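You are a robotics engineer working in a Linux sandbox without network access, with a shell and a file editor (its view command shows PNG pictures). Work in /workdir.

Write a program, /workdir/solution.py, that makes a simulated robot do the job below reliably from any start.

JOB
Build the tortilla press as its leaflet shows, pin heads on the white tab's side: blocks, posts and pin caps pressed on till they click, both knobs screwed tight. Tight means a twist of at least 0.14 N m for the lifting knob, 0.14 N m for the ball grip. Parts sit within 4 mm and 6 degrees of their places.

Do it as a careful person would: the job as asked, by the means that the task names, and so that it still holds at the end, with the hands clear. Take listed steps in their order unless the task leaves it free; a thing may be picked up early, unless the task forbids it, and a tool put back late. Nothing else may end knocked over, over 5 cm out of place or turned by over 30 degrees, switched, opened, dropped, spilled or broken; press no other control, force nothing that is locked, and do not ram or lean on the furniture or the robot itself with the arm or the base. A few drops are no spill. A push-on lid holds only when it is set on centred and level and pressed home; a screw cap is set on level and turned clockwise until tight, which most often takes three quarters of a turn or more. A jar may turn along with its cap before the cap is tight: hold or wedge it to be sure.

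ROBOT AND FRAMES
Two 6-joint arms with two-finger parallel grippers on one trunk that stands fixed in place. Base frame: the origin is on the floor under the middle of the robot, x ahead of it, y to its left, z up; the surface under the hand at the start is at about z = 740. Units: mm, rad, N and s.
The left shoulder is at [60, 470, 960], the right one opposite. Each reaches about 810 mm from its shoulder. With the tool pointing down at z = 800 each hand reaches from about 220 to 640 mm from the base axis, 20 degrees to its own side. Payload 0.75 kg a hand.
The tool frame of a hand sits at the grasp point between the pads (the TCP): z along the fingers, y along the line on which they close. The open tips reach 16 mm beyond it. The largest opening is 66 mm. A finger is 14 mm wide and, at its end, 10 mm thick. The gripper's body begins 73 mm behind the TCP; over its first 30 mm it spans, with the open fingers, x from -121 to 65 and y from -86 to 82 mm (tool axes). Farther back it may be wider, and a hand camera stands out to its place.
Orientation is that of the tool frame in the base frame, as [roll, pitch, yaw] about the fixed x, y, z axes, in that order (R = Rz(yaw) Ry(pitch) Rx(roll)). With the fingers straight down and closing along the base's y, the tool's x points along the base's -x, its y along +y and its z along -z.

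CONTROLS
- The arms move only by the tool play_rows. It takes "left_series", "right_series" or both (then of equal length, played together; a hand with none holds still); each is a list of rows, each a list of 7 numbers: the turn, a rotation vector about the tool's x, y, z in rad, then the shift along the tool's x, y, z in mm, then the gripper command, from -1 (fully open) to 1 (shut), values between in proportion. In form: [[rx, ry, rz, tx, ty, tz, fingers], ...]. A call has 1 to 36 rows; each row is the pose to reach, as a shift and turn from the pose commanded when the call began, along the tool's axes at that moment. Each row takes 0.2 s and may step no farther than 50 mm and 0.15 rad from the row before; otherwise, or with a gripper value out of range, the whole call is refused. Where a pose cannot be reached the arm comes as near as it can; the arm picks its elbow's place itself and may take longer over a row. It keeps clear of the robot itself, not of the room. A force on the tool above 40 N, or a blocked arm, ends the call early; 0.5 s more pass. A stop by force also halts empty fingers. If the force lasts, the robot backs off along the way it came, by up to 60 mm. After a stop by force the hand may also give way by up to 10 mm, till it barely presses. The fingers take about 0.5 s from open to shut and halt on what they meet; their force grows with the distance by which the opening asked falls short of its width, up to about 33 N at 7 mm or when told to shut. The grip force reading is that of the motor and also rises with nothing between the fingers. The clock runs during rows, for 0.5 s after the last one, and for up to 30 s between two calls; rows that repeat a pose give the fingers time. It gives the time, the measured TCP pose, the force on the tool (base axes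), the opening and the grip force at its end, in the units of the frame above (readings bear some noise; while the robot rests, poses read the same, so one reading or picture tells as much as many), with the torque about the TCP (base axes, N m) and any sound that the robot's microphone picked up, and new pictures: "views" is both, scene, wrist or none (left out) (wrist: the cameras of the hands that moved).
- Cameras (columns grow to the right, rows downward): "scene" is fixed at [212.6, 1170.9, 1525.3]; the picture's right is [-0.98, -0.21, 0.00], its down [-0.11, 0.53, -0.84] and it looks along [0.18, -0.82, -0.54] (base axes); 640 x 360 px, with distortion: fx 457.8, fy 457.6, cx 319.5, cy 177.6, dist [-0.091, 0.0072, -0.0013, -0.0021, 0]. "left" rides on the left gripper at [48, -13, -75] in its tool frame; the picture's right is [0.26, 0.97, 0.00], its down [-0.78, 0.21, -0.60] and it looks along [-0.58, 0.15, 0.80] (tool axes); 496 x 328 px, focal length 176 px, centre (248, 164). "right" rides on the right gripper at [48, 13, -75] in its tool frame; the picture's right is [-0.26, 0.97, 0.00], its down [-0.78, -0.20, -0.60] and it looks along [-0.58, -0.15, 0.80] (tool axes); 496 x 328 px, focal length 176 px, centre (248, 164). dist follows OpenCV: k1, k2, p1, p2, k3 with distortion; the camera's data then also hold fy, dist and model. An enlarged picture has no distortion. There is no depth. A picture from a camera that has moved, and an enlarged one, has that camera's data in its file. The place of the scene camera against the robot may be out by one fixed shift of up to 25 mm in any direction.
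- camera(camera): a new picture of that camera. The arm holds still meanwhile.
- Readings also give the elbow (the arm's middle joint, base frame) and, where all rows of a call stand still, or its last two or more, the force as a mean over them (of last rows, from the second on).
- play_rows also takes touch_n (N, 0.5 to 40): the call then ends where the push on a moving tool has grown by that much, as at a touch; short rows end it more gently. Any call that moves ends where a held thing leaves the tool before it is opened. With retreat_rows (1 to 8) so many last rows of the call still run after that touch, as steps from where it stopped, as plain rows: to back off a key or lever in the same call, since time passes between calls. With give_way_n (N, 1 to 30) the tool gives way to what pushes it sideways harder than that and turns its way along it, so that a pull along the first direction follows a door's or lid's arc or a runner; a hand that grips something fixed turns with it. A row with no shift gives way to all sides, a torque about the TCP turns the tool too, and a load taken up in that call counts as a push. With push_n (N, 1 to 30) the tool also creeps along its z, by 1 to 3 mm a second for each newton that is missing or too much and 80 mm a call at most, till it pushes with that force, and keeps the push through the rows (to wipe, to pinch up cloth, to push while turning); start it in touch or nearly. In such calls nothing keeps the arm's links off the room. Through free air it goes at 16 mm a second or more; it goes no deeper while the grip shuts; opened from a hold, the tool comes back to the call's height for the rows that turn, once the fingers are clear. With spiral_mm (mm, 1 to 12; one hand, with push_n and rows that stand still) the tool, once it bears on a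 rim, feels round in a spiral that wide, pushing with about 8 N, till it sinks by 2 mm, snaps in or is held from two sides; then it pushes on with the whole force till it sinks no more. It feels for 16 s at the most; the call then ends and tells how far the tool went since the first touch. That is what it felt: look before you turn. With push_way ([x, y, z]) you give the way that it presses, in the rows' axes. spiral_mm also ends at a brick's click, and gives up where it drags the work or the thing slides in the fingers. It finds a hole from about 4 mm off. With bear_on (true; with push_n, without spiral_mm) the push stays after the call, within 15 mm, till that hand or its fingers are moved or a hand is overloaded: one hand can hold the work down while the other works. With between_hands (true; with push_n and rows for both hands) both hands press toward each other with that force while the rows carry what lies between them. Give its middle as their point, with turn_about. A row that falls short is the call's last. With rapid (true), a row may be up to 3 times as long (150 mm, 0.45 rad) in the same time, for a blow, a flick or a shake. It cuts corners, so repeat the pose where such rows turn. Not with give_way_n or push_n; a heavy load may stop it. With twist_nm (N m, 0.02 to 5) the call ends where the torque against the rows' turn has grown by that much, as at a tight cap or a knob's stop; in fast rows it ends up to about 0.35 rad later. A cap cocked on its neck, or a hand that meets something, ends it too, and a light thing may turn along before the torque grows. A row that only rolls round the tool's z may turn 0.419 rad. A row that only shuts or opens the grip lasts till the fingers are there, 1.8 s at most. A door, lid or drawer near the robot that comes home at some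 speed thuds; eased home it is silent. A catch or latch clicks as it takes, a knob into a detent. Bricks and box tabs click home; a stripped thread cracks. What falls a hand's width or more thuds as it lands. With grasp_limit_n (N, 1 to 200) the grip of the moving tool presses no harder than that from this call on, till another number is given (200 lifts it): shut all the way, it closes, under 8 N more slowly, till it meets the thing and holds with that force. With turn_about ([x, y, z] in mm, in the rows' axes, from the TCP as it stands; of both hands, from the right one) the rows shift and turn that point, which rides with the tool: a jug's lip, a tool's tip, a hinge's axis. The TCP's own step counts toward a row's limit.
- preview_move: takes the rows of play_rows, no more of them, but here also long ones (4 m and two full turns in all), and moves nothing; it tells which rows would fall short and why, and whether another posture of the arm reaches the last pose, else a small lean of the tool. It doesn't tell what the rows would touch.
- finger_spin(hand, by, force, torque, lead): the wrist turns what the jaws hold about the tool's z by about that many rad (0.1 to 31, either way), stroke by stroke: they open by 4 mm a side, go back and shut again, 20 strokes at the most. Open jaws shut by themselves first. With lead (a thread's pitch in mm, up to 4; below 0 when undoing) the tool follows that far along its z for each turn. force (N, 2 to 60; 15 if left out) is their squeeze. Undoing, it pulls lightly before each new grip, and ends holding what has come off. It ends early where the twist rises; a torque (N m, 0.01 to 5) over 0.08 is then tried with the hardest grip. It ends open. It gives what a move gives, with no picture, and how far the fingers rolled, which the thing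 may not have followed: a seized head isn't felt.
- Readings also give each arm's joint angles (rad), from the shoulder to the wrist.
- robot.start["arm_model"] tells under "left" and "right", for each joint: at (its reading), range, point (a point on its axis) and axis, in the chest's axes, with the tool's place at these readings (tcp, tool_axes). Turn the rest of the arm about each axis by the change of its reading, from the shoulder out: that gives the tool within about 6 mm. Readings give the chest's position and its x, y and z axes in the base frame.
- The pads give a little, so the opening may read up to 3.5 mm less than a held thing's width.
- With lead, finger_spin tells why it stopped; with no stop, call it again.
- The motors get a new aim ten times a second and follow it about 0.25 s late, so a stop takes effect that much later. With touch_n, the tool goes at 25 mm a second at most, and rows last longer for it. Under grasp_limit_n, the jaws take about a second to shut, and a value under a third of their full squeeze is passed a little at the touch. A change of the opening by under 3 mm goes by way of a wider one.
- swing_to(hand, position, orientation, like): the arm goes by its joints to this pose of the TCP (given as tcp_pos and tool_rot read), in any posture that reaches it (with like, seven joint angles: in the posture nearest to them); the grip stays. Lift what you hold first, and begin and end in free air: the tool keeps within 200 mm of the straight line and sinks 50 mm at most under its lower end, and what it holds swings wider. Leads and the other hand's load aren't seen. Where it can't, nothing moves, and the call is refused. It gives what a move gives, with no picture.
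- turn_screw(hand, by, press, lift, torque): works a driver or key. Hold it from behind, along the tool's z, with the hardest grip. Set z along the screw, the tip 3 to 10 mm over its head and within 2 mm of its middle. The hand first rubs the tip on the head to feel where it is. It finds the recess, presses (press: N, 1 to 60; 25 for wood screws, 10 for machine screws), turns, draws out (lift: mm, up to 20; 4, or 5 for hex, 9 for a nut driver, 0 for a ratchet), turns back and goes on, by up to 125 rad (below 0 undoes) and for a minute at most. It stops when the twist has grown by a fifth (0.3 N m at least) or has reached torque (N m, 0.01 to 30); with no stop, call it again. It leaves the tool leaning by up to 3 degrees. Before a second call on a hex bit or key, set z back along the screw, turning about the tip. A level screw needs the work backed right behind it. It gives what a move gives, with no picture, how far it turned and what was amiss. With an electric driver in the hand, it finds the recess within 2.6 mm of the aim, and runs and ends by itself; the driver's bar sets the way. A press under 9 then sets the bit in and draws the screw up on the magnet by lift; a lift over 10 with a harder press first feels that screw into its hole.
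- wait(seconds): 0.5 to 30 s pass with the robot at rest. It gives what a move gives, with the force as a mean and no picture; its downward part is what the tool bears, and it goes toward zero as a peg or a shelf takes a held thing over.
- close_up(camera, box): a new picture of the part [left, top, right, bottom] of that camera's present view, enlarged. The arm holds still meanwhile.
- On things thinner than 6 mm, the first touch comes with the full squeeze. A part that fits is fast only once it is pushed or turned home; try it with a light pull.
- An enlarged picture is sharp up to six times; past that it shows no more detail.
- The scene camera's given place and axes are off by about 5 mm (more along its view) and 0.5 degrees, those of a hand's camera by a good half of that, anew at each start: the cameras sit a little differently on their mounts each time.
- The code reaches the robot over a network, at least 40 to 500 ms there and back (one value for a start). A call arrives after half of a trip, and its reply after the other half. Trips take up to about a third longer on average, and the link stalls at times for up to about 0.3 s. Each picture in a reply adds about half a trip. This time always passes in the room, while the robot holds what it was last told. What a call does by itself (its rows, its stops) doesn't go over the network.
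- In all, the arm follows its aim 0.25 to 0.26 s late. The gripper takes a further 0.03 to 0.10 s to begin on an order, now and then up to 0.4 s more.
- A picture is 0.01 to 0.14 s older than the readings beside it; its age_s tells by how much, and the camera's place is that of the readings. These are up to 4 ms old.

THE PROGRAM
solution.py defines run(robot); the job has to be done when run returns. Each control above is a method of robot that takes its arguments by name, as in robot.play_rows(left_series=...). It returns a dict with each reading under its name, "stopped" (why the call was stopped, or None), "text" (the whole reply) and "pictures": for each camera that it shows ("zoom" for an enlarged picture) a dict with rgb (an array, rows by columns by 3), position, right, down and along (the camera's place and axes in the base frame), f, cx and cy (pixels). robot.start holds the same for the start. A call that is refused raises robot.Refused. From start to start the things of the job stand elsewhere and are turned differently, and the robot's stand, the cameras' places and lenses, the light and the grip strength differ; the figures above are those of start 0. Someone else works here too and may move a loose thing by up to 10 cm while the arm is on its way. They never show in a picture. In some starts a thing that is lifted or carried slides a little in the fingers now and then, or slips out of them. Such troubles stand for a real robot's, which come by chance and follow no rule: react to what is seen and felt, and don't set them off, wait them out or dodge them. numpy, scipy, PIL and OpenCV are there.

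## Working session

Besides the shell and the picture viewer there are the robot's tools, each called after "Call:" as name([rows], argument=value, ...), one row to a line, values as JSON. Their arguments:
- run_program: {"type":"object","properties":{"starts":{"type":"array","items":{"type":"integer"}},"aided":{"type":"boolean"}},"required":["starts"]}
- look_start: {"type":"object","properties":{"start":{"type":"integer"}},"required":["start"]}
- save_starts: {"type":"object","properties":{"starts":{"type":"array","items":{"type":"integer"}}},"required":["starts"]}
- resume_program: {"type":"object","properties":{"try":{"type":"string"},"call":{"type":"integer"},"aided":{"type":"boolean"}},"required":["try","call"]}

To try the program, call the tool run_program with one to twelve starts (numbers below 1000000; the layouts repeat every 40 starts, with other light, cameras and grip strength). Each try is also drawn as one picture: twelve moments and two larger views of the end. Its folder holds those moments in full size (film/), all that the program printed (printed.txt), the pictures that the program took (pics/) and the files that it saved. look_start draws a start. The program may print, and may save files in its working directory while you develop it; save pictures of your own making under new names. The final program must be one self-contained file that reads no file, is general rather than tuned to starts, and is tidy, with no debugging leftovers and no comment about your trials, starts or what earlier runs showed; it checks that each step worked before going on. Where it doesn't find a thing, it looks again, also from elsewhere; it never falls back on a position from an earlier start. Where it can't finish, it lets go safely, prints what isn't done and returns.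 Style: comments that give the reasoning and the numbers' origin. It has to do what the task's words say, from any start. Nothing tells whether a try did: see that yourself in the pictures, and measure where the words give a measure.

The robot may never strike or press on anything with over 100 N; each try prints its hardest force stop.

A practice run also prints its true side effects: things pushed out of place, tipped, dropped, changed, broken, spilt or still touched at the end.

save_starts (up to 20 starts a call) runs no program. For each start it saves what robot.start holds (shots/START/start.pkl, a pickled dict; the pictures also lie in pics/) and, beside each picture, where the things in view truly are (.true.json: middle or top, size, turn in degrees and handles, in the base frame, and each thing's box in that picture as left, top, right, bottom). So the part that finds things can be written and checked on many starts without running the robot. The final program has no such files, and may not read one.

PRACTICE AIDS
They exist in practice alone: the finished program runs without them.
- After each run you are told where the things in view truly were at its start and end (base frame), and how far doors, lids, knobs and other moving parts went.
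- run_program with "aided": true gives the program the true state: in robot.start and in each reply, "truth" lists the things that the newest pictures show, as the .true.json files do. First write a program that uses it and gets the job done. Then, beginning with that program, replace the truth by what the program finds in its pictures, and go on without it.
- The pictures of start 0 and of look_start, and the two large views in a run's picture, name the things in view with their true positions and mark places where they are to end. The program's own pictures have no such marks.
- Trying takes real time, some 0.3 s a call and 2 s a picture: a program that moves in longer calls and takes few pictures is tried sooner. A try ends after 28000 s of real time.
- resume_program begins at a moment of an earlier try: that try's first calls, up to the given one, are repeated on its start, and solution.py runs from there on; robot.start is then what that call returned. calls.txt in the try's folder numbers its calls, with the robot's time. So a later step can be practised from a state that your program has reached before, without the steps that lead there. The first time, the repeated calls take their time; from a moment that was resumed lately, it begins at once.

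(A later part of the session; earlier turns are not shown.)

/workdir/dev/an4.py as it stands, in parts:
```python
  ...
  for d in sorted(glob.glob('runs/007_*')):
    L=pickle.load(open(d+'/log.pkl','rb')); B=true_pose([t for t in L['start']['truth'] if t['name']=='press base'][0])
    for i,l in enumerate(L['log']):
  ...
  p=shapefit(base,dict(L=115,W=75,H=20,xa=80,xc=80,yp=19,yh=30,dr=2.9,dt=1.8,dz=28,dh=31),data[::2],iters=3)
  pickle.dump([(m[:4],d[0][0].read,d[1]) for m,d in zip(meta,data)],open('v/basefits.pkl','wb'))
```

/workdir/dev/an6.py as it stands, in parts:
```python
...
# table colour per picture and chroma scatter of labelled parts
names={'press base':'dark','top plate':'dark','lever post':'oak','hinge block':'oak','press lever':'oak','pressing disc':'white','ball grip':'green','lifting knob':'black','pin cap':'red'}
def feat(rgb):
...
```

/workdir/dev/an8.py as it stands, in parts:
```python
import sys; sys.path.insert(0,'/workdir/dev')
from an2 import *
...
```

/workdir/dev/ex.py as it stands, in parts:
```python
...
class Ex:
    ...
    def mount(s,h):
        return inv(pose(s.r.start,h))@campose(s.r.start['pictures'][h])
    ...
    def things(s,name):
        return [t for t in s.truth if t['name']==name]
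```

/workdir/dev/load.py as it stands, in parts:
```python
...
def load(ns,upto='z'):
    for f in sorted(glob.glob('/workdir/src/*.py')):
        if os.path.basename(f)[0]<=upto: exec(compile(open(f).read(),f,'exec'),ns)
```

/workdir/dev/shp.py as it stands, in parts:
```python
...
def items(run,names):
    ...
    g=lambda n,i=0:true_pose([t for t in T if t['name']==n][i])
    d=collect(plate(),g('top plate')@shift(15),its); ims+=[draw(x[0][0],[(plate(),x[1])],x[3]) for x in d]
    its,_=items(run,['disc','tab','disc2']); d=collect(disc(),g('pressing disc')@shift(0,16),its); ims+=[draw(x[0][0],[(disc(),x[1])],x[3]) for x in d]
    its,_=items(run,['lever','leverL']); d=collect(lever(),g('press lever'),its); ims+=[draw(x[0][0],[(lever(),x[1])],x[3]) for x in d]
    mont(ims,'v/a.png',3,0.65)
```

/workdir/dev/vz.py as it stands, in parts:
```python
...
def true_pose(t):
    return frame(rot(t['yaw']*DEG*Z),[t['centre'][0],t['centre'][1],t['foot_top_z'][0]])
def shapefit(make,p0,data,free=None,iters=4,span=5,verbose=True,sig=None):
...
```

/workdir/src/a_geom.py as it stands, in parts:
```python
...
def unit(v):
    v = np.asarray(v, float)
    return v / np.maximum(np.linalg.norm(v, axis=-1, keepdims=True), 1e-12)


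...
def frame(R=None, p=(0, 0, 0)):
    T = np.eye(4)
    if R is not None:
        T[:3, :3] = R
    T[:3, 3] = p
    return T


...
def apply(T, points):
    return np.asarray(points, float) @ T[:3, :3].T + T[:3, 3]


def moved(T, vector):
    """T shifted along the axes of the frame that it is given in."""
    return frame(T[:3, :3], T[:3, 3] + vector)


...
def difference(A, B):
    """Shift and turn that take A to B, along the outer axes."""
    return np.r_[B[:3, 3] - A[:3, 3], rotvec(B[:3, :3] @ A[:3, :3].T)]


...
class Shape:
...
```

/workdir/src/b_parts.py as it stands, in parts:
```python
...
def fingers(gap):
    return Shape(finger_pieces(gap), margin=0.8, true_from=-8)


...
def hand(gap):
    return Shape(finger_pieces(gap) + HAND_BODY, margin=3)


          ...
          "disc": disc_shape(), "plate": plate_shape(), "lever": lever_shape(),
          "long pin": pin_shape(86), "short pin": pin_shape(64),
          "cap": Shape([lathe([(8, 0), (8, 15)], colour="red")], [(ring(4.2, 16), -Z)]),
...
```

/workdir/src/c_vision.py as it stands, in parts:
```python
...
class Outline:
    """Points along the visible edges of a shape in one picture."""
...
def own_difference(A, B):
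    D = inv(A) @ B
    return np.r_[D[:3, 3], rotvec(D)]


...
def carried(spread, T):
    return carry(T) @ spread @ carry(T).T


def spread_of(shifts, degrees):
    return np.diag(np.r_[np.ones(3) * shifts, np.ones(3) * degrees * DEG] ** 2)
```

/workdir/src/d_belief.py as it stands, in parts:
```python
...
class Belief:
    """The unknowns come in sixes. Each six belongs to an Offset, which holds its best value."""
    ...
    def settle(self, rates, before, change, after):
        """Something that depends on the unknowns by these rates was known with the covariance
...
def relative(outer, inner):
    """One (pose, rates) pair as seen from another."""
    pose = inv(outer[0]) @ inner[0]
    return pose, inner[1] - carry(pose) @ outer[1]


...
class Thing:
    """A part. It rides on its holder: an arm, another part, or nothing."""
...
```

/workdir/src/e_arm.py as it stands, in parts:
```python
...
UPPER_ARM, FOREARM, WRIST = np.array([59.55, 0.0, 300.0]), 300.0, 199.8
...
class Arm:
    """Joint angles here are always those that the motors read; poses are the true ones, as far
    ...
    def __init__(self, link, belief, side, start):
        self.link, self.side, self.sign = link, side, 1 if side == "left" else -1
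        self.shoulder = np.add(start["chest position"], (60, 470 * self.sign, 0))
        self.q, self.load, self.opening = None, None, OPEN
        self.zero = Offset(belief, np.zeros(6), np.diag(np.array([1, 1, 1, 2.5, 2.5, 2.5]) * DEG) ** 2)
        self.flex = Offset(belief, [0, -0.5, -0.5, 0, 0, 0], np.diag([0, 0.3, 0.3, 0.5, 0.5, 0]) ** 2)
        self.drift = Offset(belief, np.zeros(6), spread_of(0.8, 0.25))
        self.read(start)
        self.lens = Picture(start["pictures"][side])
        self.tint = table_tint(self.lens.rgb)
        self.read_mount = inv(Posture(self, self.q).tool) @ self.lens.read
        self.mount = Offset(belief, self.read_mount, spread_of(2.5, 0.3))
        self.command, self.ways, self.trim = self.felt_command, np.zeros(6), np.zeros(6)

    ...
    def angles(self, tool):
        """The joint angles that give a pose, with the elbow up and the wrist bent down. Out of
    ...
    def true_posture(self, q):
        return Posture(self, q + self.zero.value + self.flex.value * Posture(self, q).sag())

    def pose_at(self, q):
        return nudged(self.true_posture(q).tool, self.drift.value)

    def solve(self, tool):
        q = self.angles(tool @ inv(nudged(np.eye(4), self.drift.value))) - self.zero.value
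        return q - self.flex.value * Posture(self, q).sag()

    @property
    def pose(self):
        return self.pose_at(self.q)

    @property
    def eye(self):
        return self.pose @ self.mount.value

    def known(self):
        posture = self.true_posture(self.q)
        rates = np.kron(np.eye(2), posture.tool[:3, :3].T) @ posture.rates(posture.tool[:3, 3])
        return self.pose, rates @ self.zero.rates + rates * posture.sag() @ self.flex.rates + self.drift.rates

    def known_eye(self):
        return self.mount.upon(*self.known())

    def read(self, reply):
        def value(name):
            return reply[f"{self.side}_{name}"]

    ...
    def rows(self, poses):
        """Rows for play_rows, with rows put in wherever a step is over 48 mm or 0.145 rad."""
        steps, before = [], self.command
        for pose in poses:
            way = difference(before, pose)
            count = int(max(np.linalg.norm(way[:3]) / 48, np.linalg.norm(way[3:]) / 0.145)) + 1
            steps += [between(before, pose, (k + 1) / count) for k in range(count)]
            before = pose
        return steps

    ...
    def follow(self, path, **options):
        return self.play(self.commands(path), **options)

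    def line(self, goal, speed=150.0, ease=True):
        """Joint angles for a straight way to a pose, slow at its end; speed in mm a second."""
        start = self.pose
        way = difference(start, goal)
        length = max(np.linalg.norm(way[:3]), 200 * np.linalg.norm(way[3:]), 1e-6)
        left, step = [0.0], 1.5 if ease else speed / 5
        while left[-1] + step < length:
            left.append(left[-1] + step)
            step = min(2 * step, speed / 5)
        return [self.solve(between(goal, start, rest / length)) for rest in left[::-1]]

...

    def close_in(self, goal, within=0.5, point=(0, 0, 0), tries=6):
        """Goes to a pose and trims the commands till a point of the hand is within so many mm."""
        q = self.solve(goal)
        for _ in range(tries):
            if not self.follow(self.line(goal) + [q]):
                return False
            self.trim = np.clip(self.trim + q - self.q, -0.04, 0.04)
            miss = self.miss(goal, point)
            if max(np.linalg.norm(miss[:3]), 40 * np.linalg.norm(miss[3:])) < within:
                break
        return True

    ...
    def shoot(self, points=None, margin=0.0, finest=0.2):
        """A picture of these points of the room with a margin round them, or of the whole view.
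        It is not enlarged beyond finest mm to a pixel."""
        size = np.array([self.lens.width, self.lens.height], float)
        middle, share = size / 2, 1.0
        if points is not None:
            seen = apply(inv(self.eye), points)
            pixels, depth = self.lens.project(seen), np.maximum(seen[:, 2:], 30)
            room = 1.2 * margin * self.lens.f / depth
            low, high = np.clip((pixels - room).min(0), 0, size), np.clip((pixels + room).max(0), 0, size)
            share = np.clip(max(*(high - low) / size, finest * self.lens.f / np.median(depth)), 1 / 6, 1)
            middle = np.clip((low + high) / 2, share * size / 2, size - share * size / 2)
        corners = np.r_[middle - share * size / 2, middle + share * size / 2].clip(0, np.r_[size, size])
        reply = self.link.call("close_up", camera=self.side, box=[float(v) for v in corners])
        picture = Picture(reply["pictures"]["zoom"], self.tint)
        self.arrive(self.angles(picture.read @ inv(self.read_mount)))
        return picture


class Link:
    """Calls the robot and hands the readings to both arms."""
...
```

```bash
cd /workdir; df -h . | tail -1; nproc; python3 - <<'E'
s=open('/workdir/src/e_arm.py').read()
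s=s.replace('''np.add(start["chest position"], (60, 470 * self.sign, 0))''','''np.round(start["chest position"]) + (60, 470 * self.sign, 0)''')
s=s.replace('''    def line(self, goal, speed=150.0, ease=True):
        """Joint angles for a straight way to a pose, slow at its end; speed in mm a second."""
        start = self.pose
''','''    def line(self, goal, speed=150.0, ease=True, start=None):
        """Joint angles for a straight way to a pose, slow at its end; speed in mm a second."""
        start = self.pose if start is None else start
''')
s=s.replace('''    @property
    def pose(self):
        return self.pose_at(self.q)
''','''    def effort(self, tool):
        """How awkward a pose is: 0 is easy, infinite is out of reach. Near a straight elbow or wrist
        the joints must go far for a small step of the hand, and friction spoils the aim."""
        q = self.angles(tool) - self.zero.value
        room = np.array([q[2] - 0.42, 1.9 - abs(q[3]), q[4] - 0.2, 2.1 - q[4], 2.95 - abs(q[5])])
        if room.min() <= 0 or tool[0, 3] < 190:
            return np.inf
        return float(np.clip(1 - room / [0.55, 1.0, 0.4, 0.2, 0.3], 0, 1) ** 2 @ [3, 1, 1, 1, 1])

    @property
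    def pose(self):
        return self.pose_at(self.q)
''')
open('/workdir/src/e_arm.py','w').write(s)
E
cat > src/f_world.py <<'E'
# ----------------------------------------------------------------------------------------------
# The room: what is in the way, and what the cameras see of it
# ----------------------------------------------------------------------------------------------
DOWN = np.diag([-1.0, 1.0, -1.0])
FOREARM_SHAPE = Shape([box((-35, 35), (-35, 35), (-30, FOREARM))], margin=5)


def nearest(shape, pose, others, enough):
    """The clearance between a shape and others, or enough."""
    points = apply(pose, shape.skin)
    low, high = points.min(0), points.max(0)
    for other, other_pose in others:
        middle = apply(other_pose, other.middle)
        if enough > 0 and np.linalg.norm(middle - middle.clip(low, high)) < other.reach + enough:
            enough = other.distance(apply(inv(other_pose), points), enough)
            enough = shape.distance(apply(inv(pose) @ other_pose, other.skin), enough)
    return min(enough, low[2] - TABLE)


class World:
    def __init__(self, robot):
        self.link, self.belief, self.things = Link(robot), Belief(), []
        self.arms = self.link.arms = [Arm(self.link, self.belief, side, robot.start) for side in ("left", "right")]

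    def other(self, arm):
        return self.arms[arm is self.arms[0]]

    def all(self, kind):
        return [thing for thing in self.things if thing.kind == kind]

    def add(self, kind, pose, spread):
        self.things.append(Thing(self.belief, kind, pose, spread))
        return self.things[-1]

    # Moving about
    def obstacles(self, arm, skip=()):
        other = self.other(arm)
        posture = other.true_posture(other.q)
        return ([(thing.shape, thing.pose) for thing in self.things if thing.holder is not arm and thing not in skip]
                + [(hand(round(other.gap)), other.pose), (FOREARM_SHAPE, frame(posture.fore, posture.elbow))])

    def clearance(self, arm, tools, enough, skip=()):
        """How near the hand and its load come to anything in these poses, or enough."""
        obstacles = self.obstacles(arm, skip)
        for tool in tools:
            enough = nearest(hand(round(max(arm.gap, arm.opening))), tool, obstacles, enough)
            if arm.load:
                enough = nearest(arm.load.shape, tool @ arm.load.place.value, obstacles, enough)
        return enough

    def travel(self, arm, goal):
        """Up, across by the joints, and down; no higher than is needed to pass 20 mm clear of
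        everything, so that a part that slips has no long fall."""
        def raised(pose, height):
            pose = moved(pose, (height - pose[2, 3]) * Z)
            for _ in range(12):
                if arm.angles(pose)[2] < 0.45:
                    pose = moved(pose, 8 * unit((arm.shoulder - pose[:3, 3]) * [1, 1, 0]))
            return pose

        start = arm.pose
        lowest = max(start[2, 3], goal[2, 3])
        for height in np.arange(lowest, max(lowest + 1, TABLE + 300), 20):
            first, last = raised(start, height), raised(goal, height)
            a, b = arm.solve(first), arm.solve(last)
            coarse = [arm.pose_at(q) for q in np.linspace(a, b, 9)]
            steps = np.array([difference(*pair) for pair in zip(coarse, coarse[1:])]).reshape(8, 2, 3)
            count = int(8 * (np.linalg.norm(steps, axis=2) / [44, 0.135]).max()) + 1
            across = list(np.linspace(a, b, count + 1)[1:])
            if self.clearance(arm, [arm.pose_at(q) for q in np.linspace(a, b, 2 * count + 1)], 20) >= 20:
                break
        up = arm.line(first, 200, ease=False) if height > start[2, 3] + 3 else []
        down = arm.line(goal, 200, ease=False, start=last)
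        # Halved steps at the end, so that the arm doesn't swing past the goal.
        path = up + across + (down[:-1] if len(down) > 1 or height > goal[2, 3] + 3 else [])
        before, end = (path[-2] if len(path) > 1 else arm.q, path.pop()) if height <= goal[2, 3] + 3 else (path[-1], down[-1])
        arm.trim = np.zeros(6)
        return arm.follow(path + [before + share * (end - before) for share in (0.6, 0.9, 1.0)])

    def park(self, arm):
        self.travel(arm, frame(DOWN, (330, 440 * arm.sign, TABLE + 270)))

    # Seeing
    def blockers(self, arm, thing):
        back = inv(arm.eye)
        others = self.obstacles(arm, [thing])
        if arm.load not in (None, thing):
            others.append((arm.load.shape, arm.load.pose))
        return [(fingers(round(arm.gap)), inv(arm.mount.value))] + [(shape, back @ pose) for shape, pose in others]

    def expect(self, arm, thing):
        """Where a thing should be in the camera's frame, the rates, and how sure that is."""
        guess, rates = relative(arm.known_eye(), thing.known())
        return guess, rates, self.belief.spread(rates) + spread_of(0.05, 0.02)

    def frame_up(self, arm, thing, near=None):
        """A picture of what can be seen of a thing, or of that much of it near a point."""
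        guess, _, spread = self.expect(arm, thing)
        outline = Outline(arm.lens, thing.shape, guess, self.blockers(arm, thing), spacing=2)
        points = apply(thing.pose, outline.points if len(outline.points) > 3 else thing.shape.corners)
        if near is not None:
            distance = np.linalg.norm(points - near, axis=1)
            points = points[distance < max(50, np.percentile(distance, 30))]
        return arm.shoot(points, 4 + 2.5 * np.sqrt(np.trace(spread[:3, :3]) / 2))

    def fit(self, arm, thing, pictures, least=0.6):
        """Finds a thing near where it is expected, and learns from it."""
        guess, rates, spread = self.expect(arm, thing)
        fit = Fit(pictures, thing.shape, guess, spread, self.blockers(arm, thing))
        found = fit.support >= least and fit.surprise < 5.5
        if found:
            self.belief.settle(rates, spread, own_difference(guess, fit.pose), fit.spread)
        return found

    def see(self, arm, thing):
        return self.fit(arm, thing, [self.frame_up(arm, thing)])

    def find_fingers(self, arm):
        """The fingertips in the picture tell how the camera sits on the hand."""
        shape = fingers(round(arm.gap))
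        picture = arm.shoot(apply(arm.pose, [(0, side * (arm.gap / 2 + 8), 8) for side in (1, -1)]), 12)
        guess, rates = relative(arm.known_eye(), arm.known())
        spread = self.belief.spread(rates) + spread_of(0.3, 0.1)
        fit = Fit([picture], shape, guess, spread)
        if fit.support > 0.6:
            self.belief.settle(rates, spread, own_difference(guess, fit.pose), fit.spread)
        return fit.support > 0.6

    def viewpoints(self, arm, target, distance, leans=(0, 25), aims=(8, 24)):
        """Poses of the hand that show a point in the open part of its picture, with their effort.
        lean is the tool's angle from upright, aim the angle between the line of sight and the tool."""
        views = []
        for yaw, lean, aim in itertools.product(range(0, 360, 30), leans, aims):
            R = rot(yaw * DEG * Z) @ DOWN @ rot(-lean * DEG * Y)
            sight = unit([-np.sin(aim * DEG), -0.1 * np.sign(arm.mount.value[1, 3]), np.cos(aim * DEG)])
            tool = frame(R, target - R @ (arm.mount.value[:3, 3] + distance * sight))
            if np.isfinite(arm.effort(tool)):
                views.append((arm.effort(tool), tool))
        return sorted(views, key=lambda view: view[0])
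E
cat > dev/harness.py <<'E'
"""Development harness: loads src/ as module prog, traces it, and keeps checkpoints."""
import sys,os,types,time,pickle,glob,functools,traceback
sys.path[:0]=['/workdir/dev','/workdir']
import numpy as np, cv2, load
cv2.setNumThreads(1)
np.set_printoptions(precision=2,suppress=True,linewidth=220)
P=types.ModuleType('prog'); sys.modules['prog']=P; load.load(P.__dict__)
S=types.SimpleNamespace(n=0,clock=0,log=None,truth={},now=[],world=None,depth=0,fits=[],t0=time.time())
def log(*a):
    if S.log is None: S.log=open('trace.txt','w',buffering=1)
    print(f'{S.n:4d} {S.clock:6.1f} '+' '*S.depth+' '.join(str(x) for x in a),file=S.log)
class Proxy:
    def __init__(s,robot): s.r=robot; s.start=robot.start; s.Refused=robot.Refused; s.take(robot.start)
    def take(s,r):
        S.clock=r.get('clock',S.clock)
        if r.get('truth'):
            S.now=r['truth']
            for t in r['truth']: S.truth[t['name'],tuple(t['centre'])]=t
    def __getattr__(s,name):
        f=getattr(s.r,name)
        def call(**k):
            S.n+=1; r=f(**k); s.take(r)
            extra=[l for l in r['text'].split('\n') if l and not l.startswith(('left_','right_','clock','chest','truth'))] if 'clock' in r else []
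            if extra or name not in('play_rows','close_up'): log('  >',name,{a:b for a,b in k.items() if 'series' not in a},' | '.join(extra)[:400])
            return r
        return call
def overlay(pic,shape,poses,blockers):
    im=pic.rgb.copy()
    for pose,col in zip(poses,[(255,0,255),(0,255,0)]):
        o=P.Outline(pic,shape,pose,blockers,spacing=4 if col[0]==0 else 9,most=1500)
        for (u,v) in o.pixels: cv2.circle(im,(int(u*16),int(v*16)),10,col,-1,cv2.LINE_AA,4)
    return im
def kind_of(shape): return next((k for k,v in P.SHAPES.items() if v is shape),'fingers')
def trace_fits():
    shoot=P.Arm.shoot
    def shoot2(self,*a,**k):
        p=shoot(self,*a,**k); p.n=S.n; p.tint=self.tint; p.side=self.side; return p
    P.Arm.shoot=shoot2
    fit=P.World.fit; init=P.Fit.__init__
    def init2(self,pictures,shape,guess,spread,blockers=(),**k):
        init(self,pictures,shape,guess,spread,blockers,**k); S.last=(self,pictures,shape,guess,spread,blockers)
    P.Fit.__init__=init2
    def report(found):
        f,pics,shape,guess,spread,bl=S.last; kind=kind_of(shape); d=P.own_difference(guess,f.pose)
        log(f'fit {kind} {"ok" if found else "FAIL"} sup {f.support:.2f} sur {f.surprise:.1f} n {f.count} d {d[:3].round(1)} {(d[3:]/P.DEG).round(1)} sd {np.sqrt(np.diag(f.spread))[:3]} {(np.sqrt(np.diag(f.spread))[3:]/P.DEG).round(1)}')
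        os.makedirs('ov',exist_ok=True)
        for p in pics: cv2.imwrite(f'ov/{p.n:04d}_{kind.replace(" ","")}.jpg',overlay(p,shape,[guess,f.pose],bl)[...,::-1])
        S.fits.append(dict(kind=kind,pics=[(p.n,p.tint,p.side) for p in pics],guess=guess,pose=f.pose,spread=spread,found=found,support=f.support,gap=[a.gap for a in S.world.arms if a.side==pics[0].side][0],bl=[(kind_of(s),T) for s,T in bl[:1]]+[(kind_of(s),T) for s,T in bl[1:] if kind_of(s)!='fingers']))
    for name in ('fit','find_fingers'):
        def wrap(f):
            def g(self,*a,**k):
                S.last=None; r=f(self,*a,**k)
                if S.last: report(r)
                return r
            return g
        setattr(P.World,name,wrap(getattr(P.World,name)))
def short(x):
    if isinstance(x,P.Arm): return x.side
    if isinstance(x,P.Thing): return f'{x.kind}{x.place.slot.start//6}'
    if isinstance(x,np.ndarray) and x.shape==(4,4): return f'{x[:3,3].round(1)}z{x[:3,2].round(2)}'
    if isinstance(x,(float,np.floating)): return f'{x:.2f}'
    if isinstance(x,(list,tuple)): return '('+' '.join(short(v) for v in x[:4])+')'
    if isinstance(x,(int,str,bool,np.bool_,np.ndarray)) or x is None: return str(x)
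    return type(x).__name__
def trace(cls,*names):
    for name in names:
        if not hasattr(cls,name): continue
        def wrap(f,name):
            def g(self,*a,**k):
                log(name,short(self) if isinstance(self,P.Arm) else '',*map(short,a),*[f'{x}={short(y)}' for x,y in k.items()]); S.depth+=1
                try: r=f(self,*a,**k)
                except Exception as e: log('!!',repr(e)[:200]); raise
                finally: S.depth-=1
                if r is not None and r is not True: log(' =',short(r))
                return r
            return g
        setattr(cls,name,wrap(getattr(cls,name),name))
def trace_close_in():
    f=P.Arm.close_in; m=P.Arm.miss
    def miss(self,*a):
        r=m(self,*a); S.misses.append(r); return r
    def g(self,goal,*a,**k):
        S.misses=[]; r=f(self,goal,*a,**k)
        log('close_in',self.side,short(goal),r,' '.join(f'{np.linalg.norm(x[:3]):.1f}/{np.linalg.norm(x[3:])/P.DEG:.1f}' for x in S.misses),S.misses[-1][:3].round(1) if S.misses else '','trim',(self.trim*1000).round(0),'F',self.force); return r
    S.misses=[]; P.Arm.miss=miss; P.Arm.close_in=g
NAMES={'press base':'base','hinge block':'block','lever post':'post','pressing disc':'disc','top plate':'plate','press lever':'lever','long pin':'long pin','short pin':'short pin','pin cap':'cap','lifting knob':'knob','ball grip':'ball','pin rest':'rest'}
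def true_pose(t):
    kind=NAMES[t['name']]; s=P.SHAPES[kind]; R=P.rot(t['yaw']*P.DEG*P.Z); c=np.array(t['centre'],float)
    if t['tilt']>45: R=R@P.rot(np.pi/2*P.X)
    lo=np.min([p.low for p in s.pieces],0); hi=np.max([p.high for p in s.pieces],0)
    T=P.frame(R,c-R@((lo+hi)/2))
    if t['tilt']<3 and t['foot_top_z'][0]<742: T[2,3]=740
    return kind,T
def cheat(w,start):
    """things from the saved truth of this start"""
    import json
    d={}
    for c in ('scene','left','right'):
        for t in json.load(open(f'/workdir/shots/{start}/pics/000_{c}.true.json'))['things']: d[t['name'],tuple(t['centre'])]=t
    d.update(S.truth)
    for t in d.values():
        if t['name'] in NAMES and (t['centre'][1]<500 or t['name'] in('top plate','pressing disc')):
            kind,T=true_pose(t); w.add(kind,T,P.carried(P.spread_of([2,2,.4],[.2,.2,2] if t['tilt']<45 else [.5,.5,2]),P.frame(T[:3,:3])))
def start_no(): return int(os.getcwd().rsplit('start',1)[1].split('_')[0])
def finish():
    pickle.dump(S.fits,open('fits.pkl','wb')); print('calls',S.n,'clock',S.clock,'real',round(time.time()-S.t0),'cpu',round(time.process_time()))
E
cat > solution.py <<'E'
import sys; sys.path.insert(0,'/workdir/dev')
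from harness import *
def run(robot):
    trace_fits(); trace_close_in(); trace(P.World,'travel')
    w=S.world=P.World(Proxy(robot)); cheat(w,start_no()); L,R=w.arms
    print([t.kind for t in w.things])
    try:
        w.park(R)
        first=True
        plan={1:[(L,'base',190),(L,'plate',190),(L,'disc',190),(L,'lever',200)],2:[(R,'post',150),(R,'block',150),(R,'knob',140),(R,'ball',150),(R,'rest',170)]}[start_no()]
        for arm,kind,dist in plan:
            if arm is R and first: w.park(L)
            t=min(w.all(kind),key=lambda t:np.linalg.norm(t.middle-arm.shoulder))
            vs=[T for e,T in w.viewpoints(arm,t.middle,dist,leans=(0,30),aims=(6,22)) if e<2.5 and w.clearance(arm,[T],22)>=22]
            eye=lambda T:P.unit((T@arm.mount.value)[:3,3]-t.middle)
            ch=[vs[0]]
            while len(ch)<6: ch.append(max(vs,key=lambda T:min(np.linalg.norm(eye(T)-eye(c)) for c in ch)))
            ch.sort(key=lambda T:arm.solve(T)[5])
            for T in ch:
                w.travel(arm,T)
                if first: w.find_fingers(arm); first=False
                w.see(arm,t)
                if kind=='rest':
                    for k in ('long pin','short pin','cap'):
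                        for x in w.all(k)[:1]: w.see(arm,x)
                if kind in('base','plate','lever','disc'):
                    for p in dict(base=[(0,-70,20),(92,0,20)],plate=[(-90,0,10),(45,-50,20)],lever=[(100,0,10),(-100,0,20)],disc=[(0,-85,10)])[kind]:
                        w.fit(arm,t,[arm.shoot(P.apply(t.pose,[p]),28,finest=0.15)])
            arm.close_in(P.moved(arm.pose,[0,0,-10]),0.4); arm.close_in(P.moved(arm.pose,[1.5,-1,0]),0.4); arm.close_in(P.moved(arm.pose,[-1,-1,-5]),0.4)
            log('zero',arm.zero.value/P.DEG,'flex',arm.flex.value,'mount',P.own_difference(arm.read_mount,arm.mount.value))
    finally: finish()
E
cat > dev/dry.py <<'E'
import sys; sys.path.insert(0,'/workdir/dev')
from harness import *
st=pickle.load(open('/workdir/shots/1/start.pkl','rb'))
class R: start=st; Refused=Exception
w=P.World(R()); cheat(w,1); L,Rr=w.arms
for a in w.arms: print(a.q,np.array(st[a.side+'_joint angles'])[P.JOINTS],a.command[:3,3],a.pose[:3,3])
print([(t.kind,t.pose[:3,3],t.pose[:3,2]) for t in w.things],len(P.hand(66).skin),[len(s.skin) for s in P.SHAPES.values()])
class Lk:
    def call(s,c,**k): print(c,np.array(list(k.values())[0]).round(2)); return dict(stopped=None)
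L.link=Lk(); t=time.time(); w.travel(L,P.frame(P.DOWN,(400,100,830))); print(time.time()-t)
E
python3 dev/dry.py
```

```text
/dev/vda        252G  1.6G   80G   2% /
2
[0.75 0.28 1.4  0.   1.48 0.74] [0.75 0.28 1.4  0.   1.48 0.74] [ 379.81  174.14 1010.12] [377.89 174.97 996.58]
[0.72 0.16 1.54 0.   1.46 0.71] [0.72 0.16 1.54 0.   1.46 0.71] [ 362.38 -203.35 1015.65] [ 361.97 -206.27 1004.2 ]
[('base', array([401., 105., 740.]), array([0., 0., 1.])), ('disc', array([535.81, 374.72, 740.  ]), array([0., 0., 1.])), ('plate', array([348.05, 373.04, 740.  ]), array([0., 0., 1.])), ('lever', array([541., 111., 740.]), array([0., 0., 1.])), ('long pin', array([492., -60., 758.]), array([ 1., -0.,  0.])), ('short pin', array([492., -94., 758.]), array([ 1., -0.,  0.])), ('block', array([ 669., -144.,  740.]), array([0., 0., 1.])), ('block', array([ 383., -176.,  740.]), array([0., 0., 1.])), ('post', array([411., -67., 740.]), array([0., 0., 1.])), ('post', array([320., -92., 740.]), array([0., 0., 1.])), ('cap', array([ 517.5, -127. ,  757. ]), array([ 1., -0.,  0.])), ('cap', array([ 517.5, -161. ,  757. ]), array([ 1., -0.,  0.])), ('knob', array([ 387., -126.,  740.]), array([0., 0., 1.])), ('ball', array([ 532., -211.,  740.]), array([0., 0., 1.])), ('rest', array([ 525., -110.,  740.]), array([0., 0., 1.]))] 880 [374, 60, 92, 274, 356, 135, 240, 216, 120, 144, 329, 92]
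play_rows [[  0.    -0.01  -0.   -13.35 -40.25   0.33  -1.  ]
 [  0.01  -0.02  -0.   -21.34 -76.75   0.83  -1.  ]
 [  0.01  -0.01  -0.   -20.33 -75.64  12.54  -1.  ]
 [  0.01  -0.01  -0.   -20.62 -75.92  52.54  -1.  ]
 [  0.01  -0.01  -0.   -20.86 -76.17  92.56  -1.  ]
 [  0.01  -0.01  -0.   -21.07 -76.39 132.58  -1.  ]
 [  0.01  -0.01  -0.   -21.45 -76.81 156.63  -1.  ]
 [  0.01  -0.01  -0.   -21.33 -76.68 168.61  -1.  ]
 [  0.01  -0.01  -0.   -21.24 -76.59 172.59  -1.  ]]
0.024323225021362305
```

```bash
cd /workdir; python3 - <<'E'
s=open('/workdir/src/f_world.py').read()
a=s.index("        def raised(pose, height):"); b=s.index("    def park(")
s=s[:a]+'''        def raised(pose, height):
            if height <= pose[2, 3]:
                return pose
            pose = moved(pose, (height - pose[2, 3]) * Z)
            for _ in range(12):
                if arm.angles(pose)[2] < 0.45:
                    pose = moved(pose, 8 * unit((arm.shoulder - pose[:3, 3]) * [1, 1, 0]))
            return pose

        start = arm.pose
        lowest = min(start[2, 3], goal[2, 3])
        for height in np.arange(lowest, max(lowest + 1, TABLE + 300), 20):
            first, last = raised(start, height), raised(goal, height)
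            a, b = arm.solve(first), arm.solve(last)
            coarse = [arm.pose_at(q) for q in np.linspace(a, b, 9)]
            steps = np.array([difference(*pair) for pair in zip(coarse, coarse[1:])]).reshape(8, 2, 3)
            count = int(8 * (np.linalg.norm(steps, axis=2) / [44, 0.135]).max()) + 1
            if self.clearance(arm, [arm.pose_at(q) for q in np.linspace(a, b, 2 * count + 1)], 20) >= 20:
                break
        path = [arm.q] + ([] if first is start else arm.line(first, 200, ease=False))
        path += list(np.linspace(a, b, count + 1)[1:])
        path += [] if last is goal else arm.line(goal, 200, ease=False, start=last)
        # Shorter steps at the end, so that the arm doesn't swing past the goal.
        arm.trim = np.zeros(6)
        return arm.follow(path[1:-1] + [path[-2] + share * (path[-1] - path[-2]) for share in (0.6, 0.9, 1.0)])

'''+s[b:]
open('/workdir/src/f_world.py','w').write(s)
E
python3 dev/dry.py | tail -9
```

```text
[('base', array([401., 105., 740.]), array([0., 0., 1.])), ('disc', array([535.81, 374.72, 740.  ]), array([0., 0., 1.])), ('plate', array([348.05, 373.04, 740.  ]), array([0., 0., 1.])), ('lever', array([541., 111., 740.]), array([0., 0., 1.])), ('long pin', array([492., -60., 758.]), array([ 1., -0.,  0.])), ('short pin', array([492., -94., 758.]), array([ 1., -0.,  0.])), ('block', array([ 669., -144.,  740.]), array([0., 0., 1.])), ('block', array([ 383., -176.,  740.]), array([0., 0., 1.])), ('post', array([411., -67., 740.]), array([0., 0., 1.])), ('post', array([320., -92., 740.]), array([0., 0., 1.])), ('cap', array([ 517.5, -127. ,  757. ]), array([ 1., -0.,  0.])), ('cap', array([ 517.5, -161. ,  757. ]), array([ 1., -0.,  0.])), ('knob', array([ 387., -126.,  740.]), array([0., 0., 1.])), ('ball',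 array([ 532., -211.,  740.]), array([0., 0., 1.])), ('rest', array([ 525., -110.,  740.]), array([0., 0., 1.]))] 880 [374, 60, 92, 274, 356, 135, 240, 216, 120, 144, 329, 92]
play_rows [[  0.    -0.    -0.    -9.52 -22.01  34.04  -1.  ]
 [  0.01  -0.01  -0.   -16.31 -38.91  65.94  -1.  ]
 [  0.01  -0.01  -0.   -21.05 -54.49  98.98  -1.  ]
 [  0.02  -0.02  -0.   -23.75 -68.62 133.01  -1.  ]
 [  0.02  -0.02  -0.   -24.41 -76.33 153.84  -1.  ]
 [  0.02  -0.02  -0.   -24.46 -79.96 164.35  -1.  ]
 [  0.02  -0.02  -0.   -24.44 -81.13 167.87  -1.  ]]
0.017637968063354492
```

Call:
run_program(starts=[1,2], aided=true)

```text
start 1: the program ran to its end; ended at 202 s after 165 calls; force stops 0; side effects: none; picture: runs/011_start1/film.png
truly, at the start (base frame, mm): press base middle [401.0, 105.0, 756.0], turned -91.0 degrees; pressing disc middle [520.0, 375.0, 751.0], turned -91.0 degrees; top plate middle [347.0, 388.0, 759.0], turned -86.0 degrees; press lever middle [541.0, 111.0, 756.0], turned -104.0 degrees; long pin middle [529.0, -60.0, 758.0], turned 90.0 degrees; short pin middle [518.0, -94.0, 758.0], turned 90.0 degrees; hinge block middle [669.0, -144.0, 753.0], turned -136.0 degrees; hinge block middle [383.0, -176.0, 753.0], turned -19.0 degrees; lever post middle [411.0, -67.0, 773.0], turned 36.0 degrees; lever post middle [320.0, -92.0, 773.0], turned 16.0 degrees; pin cap middle [525.0, -127.0, 757.0], turned 90.0 degrees; pin cap middle [525.0, -161.0, 757.0], turned 90.0 degrees; lifting knob middle [387.0, -126.0, 750.0], turned 28.0 degrees; ball grip middle [532.0, -211.0, 759.0], turned -7.0 degrees; pin rest middle [525.0, -110.0, 748.0], turned -90.0 degrees; tortilla press leaflet middle [776.0, 173.0, 873.0], turned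 -87.0 degrees
truly, at the end (base frame, mm): press base middle [401.0, 105.0, 756.0], turned -91.0 degrees; pressing disc middle [520.0, 375.0, 751.0], turned -91.0 degrees; top plate middle [347.0, 388.0, 759.0], turned -86.0 degrees; press lever middle [541.0, 111.0, 756.0], turned -104.0 degrees; long pin middle [529.0, -60.0, 758.0], turned 90.0 degrees; short pin middle [518.0, -94.0, 758.0], turned 90.0 degrees; hinge block middle [669.0, -144.0, 753.0], turned -136.0 degrees; hinge block middle [383.0, -176.0, 753.0], turned -19.0 degrees; lever post middle [411.0, -67.0, 773.0], turned 36.0 degrees; lever post middle [320.0, -92.0, 773.0], turned 16.0 degrees; pin cap middle [525.0, -127.0, 757.0], turned 90.0 degrees; pin cap middle [525.0, -161.0, 757.0], turned 90.0 degrees; lifting knob middle [387.0, -126.0, 750.0], turned 28.0 degrees; ball grip middle [532.0, -211.0, 759.0], turned -7.0 degrees; tortilla press leaflet middle [776.0, 173.0, 873.0], turned -87.0 degrees; pin rest middle [525.0, -110.0, 748.0], turned -90.0 degrees
['base', 'disc', 'plate', 'lever', 'long pin', 'short pin', 'block', 'block', 'post', 'post', 'cap', 'cap', 'knob', 'ball', 'rest']
calls 165 clock 202.3 real 315 cpu 23

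start 2: the program crashed; ended at 148 s after 66 calls; force stops 0; side effects: none; picture: runs/011_start2/film.png
truly, at the start (base frame, mm): press base middle [405.0, 98.0, 756.0], turned -91.0 degrees; pressing disc middle [548.0, 320.0, 751.0], turned 11.0 degrees; top plate middle [356.0, 393.0, 759.0], turned -83.0 degrees; press lever middle [636.0, -66.0, 756.0], turned 90.0 degrees; long pin middle [529.0, -60.0, 758.0], turned 90.0 degrees; short pin middle [518.0, -94.0, 758.0], turned 90.0 degrees; hinge block middle [283.0, 18.0, 753.0], turned 103.0 degrees; hinge block middle [404.0, -83.0, 753.0], turned 118.0 degrees; lever post middle [371.0, -185.0, 773.0], turned -57.0 degrees; lever post middle [523.0, 32.0, 773.0], turned -58.0 degrees; pin cap middle [525.0, -127.0, 757.0], turned 90.0 degrees; pin cap middle [525.0, -161.0, 757.0], turned 90.0 degrees; lifting knob middle [343.0, -65.0, 750.0], turned 166.0 degrees; ball grip middle [436.0, -188.0, 759.0], turned -103.0 degrees; pin rest middle [525.0, -110.0, 748.0], turned -90.0 degrees
truly, at the end (base frame, mm): press base middle [405.0, 98.0, 756.0], turned -91.0 degrees; pressing disc middle [548.0, 320.0, 751.0], turned 11.0 degrees; top plate middle [356.0, 393.0, 759.0], turned -83.0 degrees; press lever middle [636.0, -66.0, 756.0], turned 90.0 degrees; long pin middle [529.0, -60.0, 758.0], turned 90.0 degrees; short pin middle [518.0, -94.0, 758.0], turned 90.0 degrees; hinge block middle [283.0, 18.0, 753.0], turned 103.0 degrees; hinge block middle [404.0, -83.0, 753.0], turned 118.0 degrees; lever post middle [371.0, -185.0, 773.0], turned -57.0 degrees; lever post middle [523.0, 32.0, 773.0], turned -58.0 degrees; pin cap middle [525.0, -127.0, 757.0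], turned 90.0 degrees; pin cap middle [525.0, -161.0, 757.0], turned 90.0 degrees; lifting knob middle [343.0, -65.0, 750.0], turned 166.0 degrees; ball grip middle [436.0, -188.0, 759.0], turned -103.0 degrees; pin rest middle [525.0, -110.0, 748.0], turned -90.0 degrees; sieve disc middle [350.0, 585.0, 751.0], turned 90.0 degrees
['base', 'disc', 'plate', 'lever', 'long pin', 'short pin', 'block', 'block', 'post', 'post', 'cap', 'cap', 'knob', 'ball', 'rest']
calls 66 clock 147.2 real 184 cpu 9
Traceback (most recent call last):
  File "solution.py", line 20, in run
    w.travel(arm,T)
    ~~~~~~~~^^^^^^^
  File "/workdir/dev/harness.py", line 71, in g
    try: r=f(self,*a,**k)
           ~^^^^^^^^^^^^^
  File "/workdir/src/f_world.py", line 78, in travel
    return arm.follow(path[1:-1] + [path[-2] + share * (path[-1] - path[-2]) for share in (0.6, 0.9, 1.0)])
           ~~~~~~~~~~^^^^^^^^^^^^^^^^^^^^^^^^^^^^^^^^^^^^^^^^^^^^^^^^^^^^^^^^^^^^^^^^^^^^^^^^^^^^^^^^^^^^^^
  File "/workdir/src/e_arm.py", line 182, in follow
    return self.play(self.commands(path), **options)
           ~~~~~~~~~^^^^^^^^^^^^^^^^^^^^^^^^^^^^^^^^
  File "/workdir/src/e_arm.py", line 173, in play
    reply = self.link.call("play_rows", **{f"{self.side}_series": series}, **options)
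  File "/workdir/src/e_arm.py", line 242, in call
    self.reply = getattr(self.robot, control)(**arguments)
                 ~~~~~~~~~~~~~~~~~~~~~~~~~~~~^^^^^^^^^^^^^
  File "/workdir/dev/harness.py", line 22, in call
    S.n+=1; r=f(**k); s.take(r)
              ~^^^^^
Refused: row 1 steps farther than a row can; nothing moved
```

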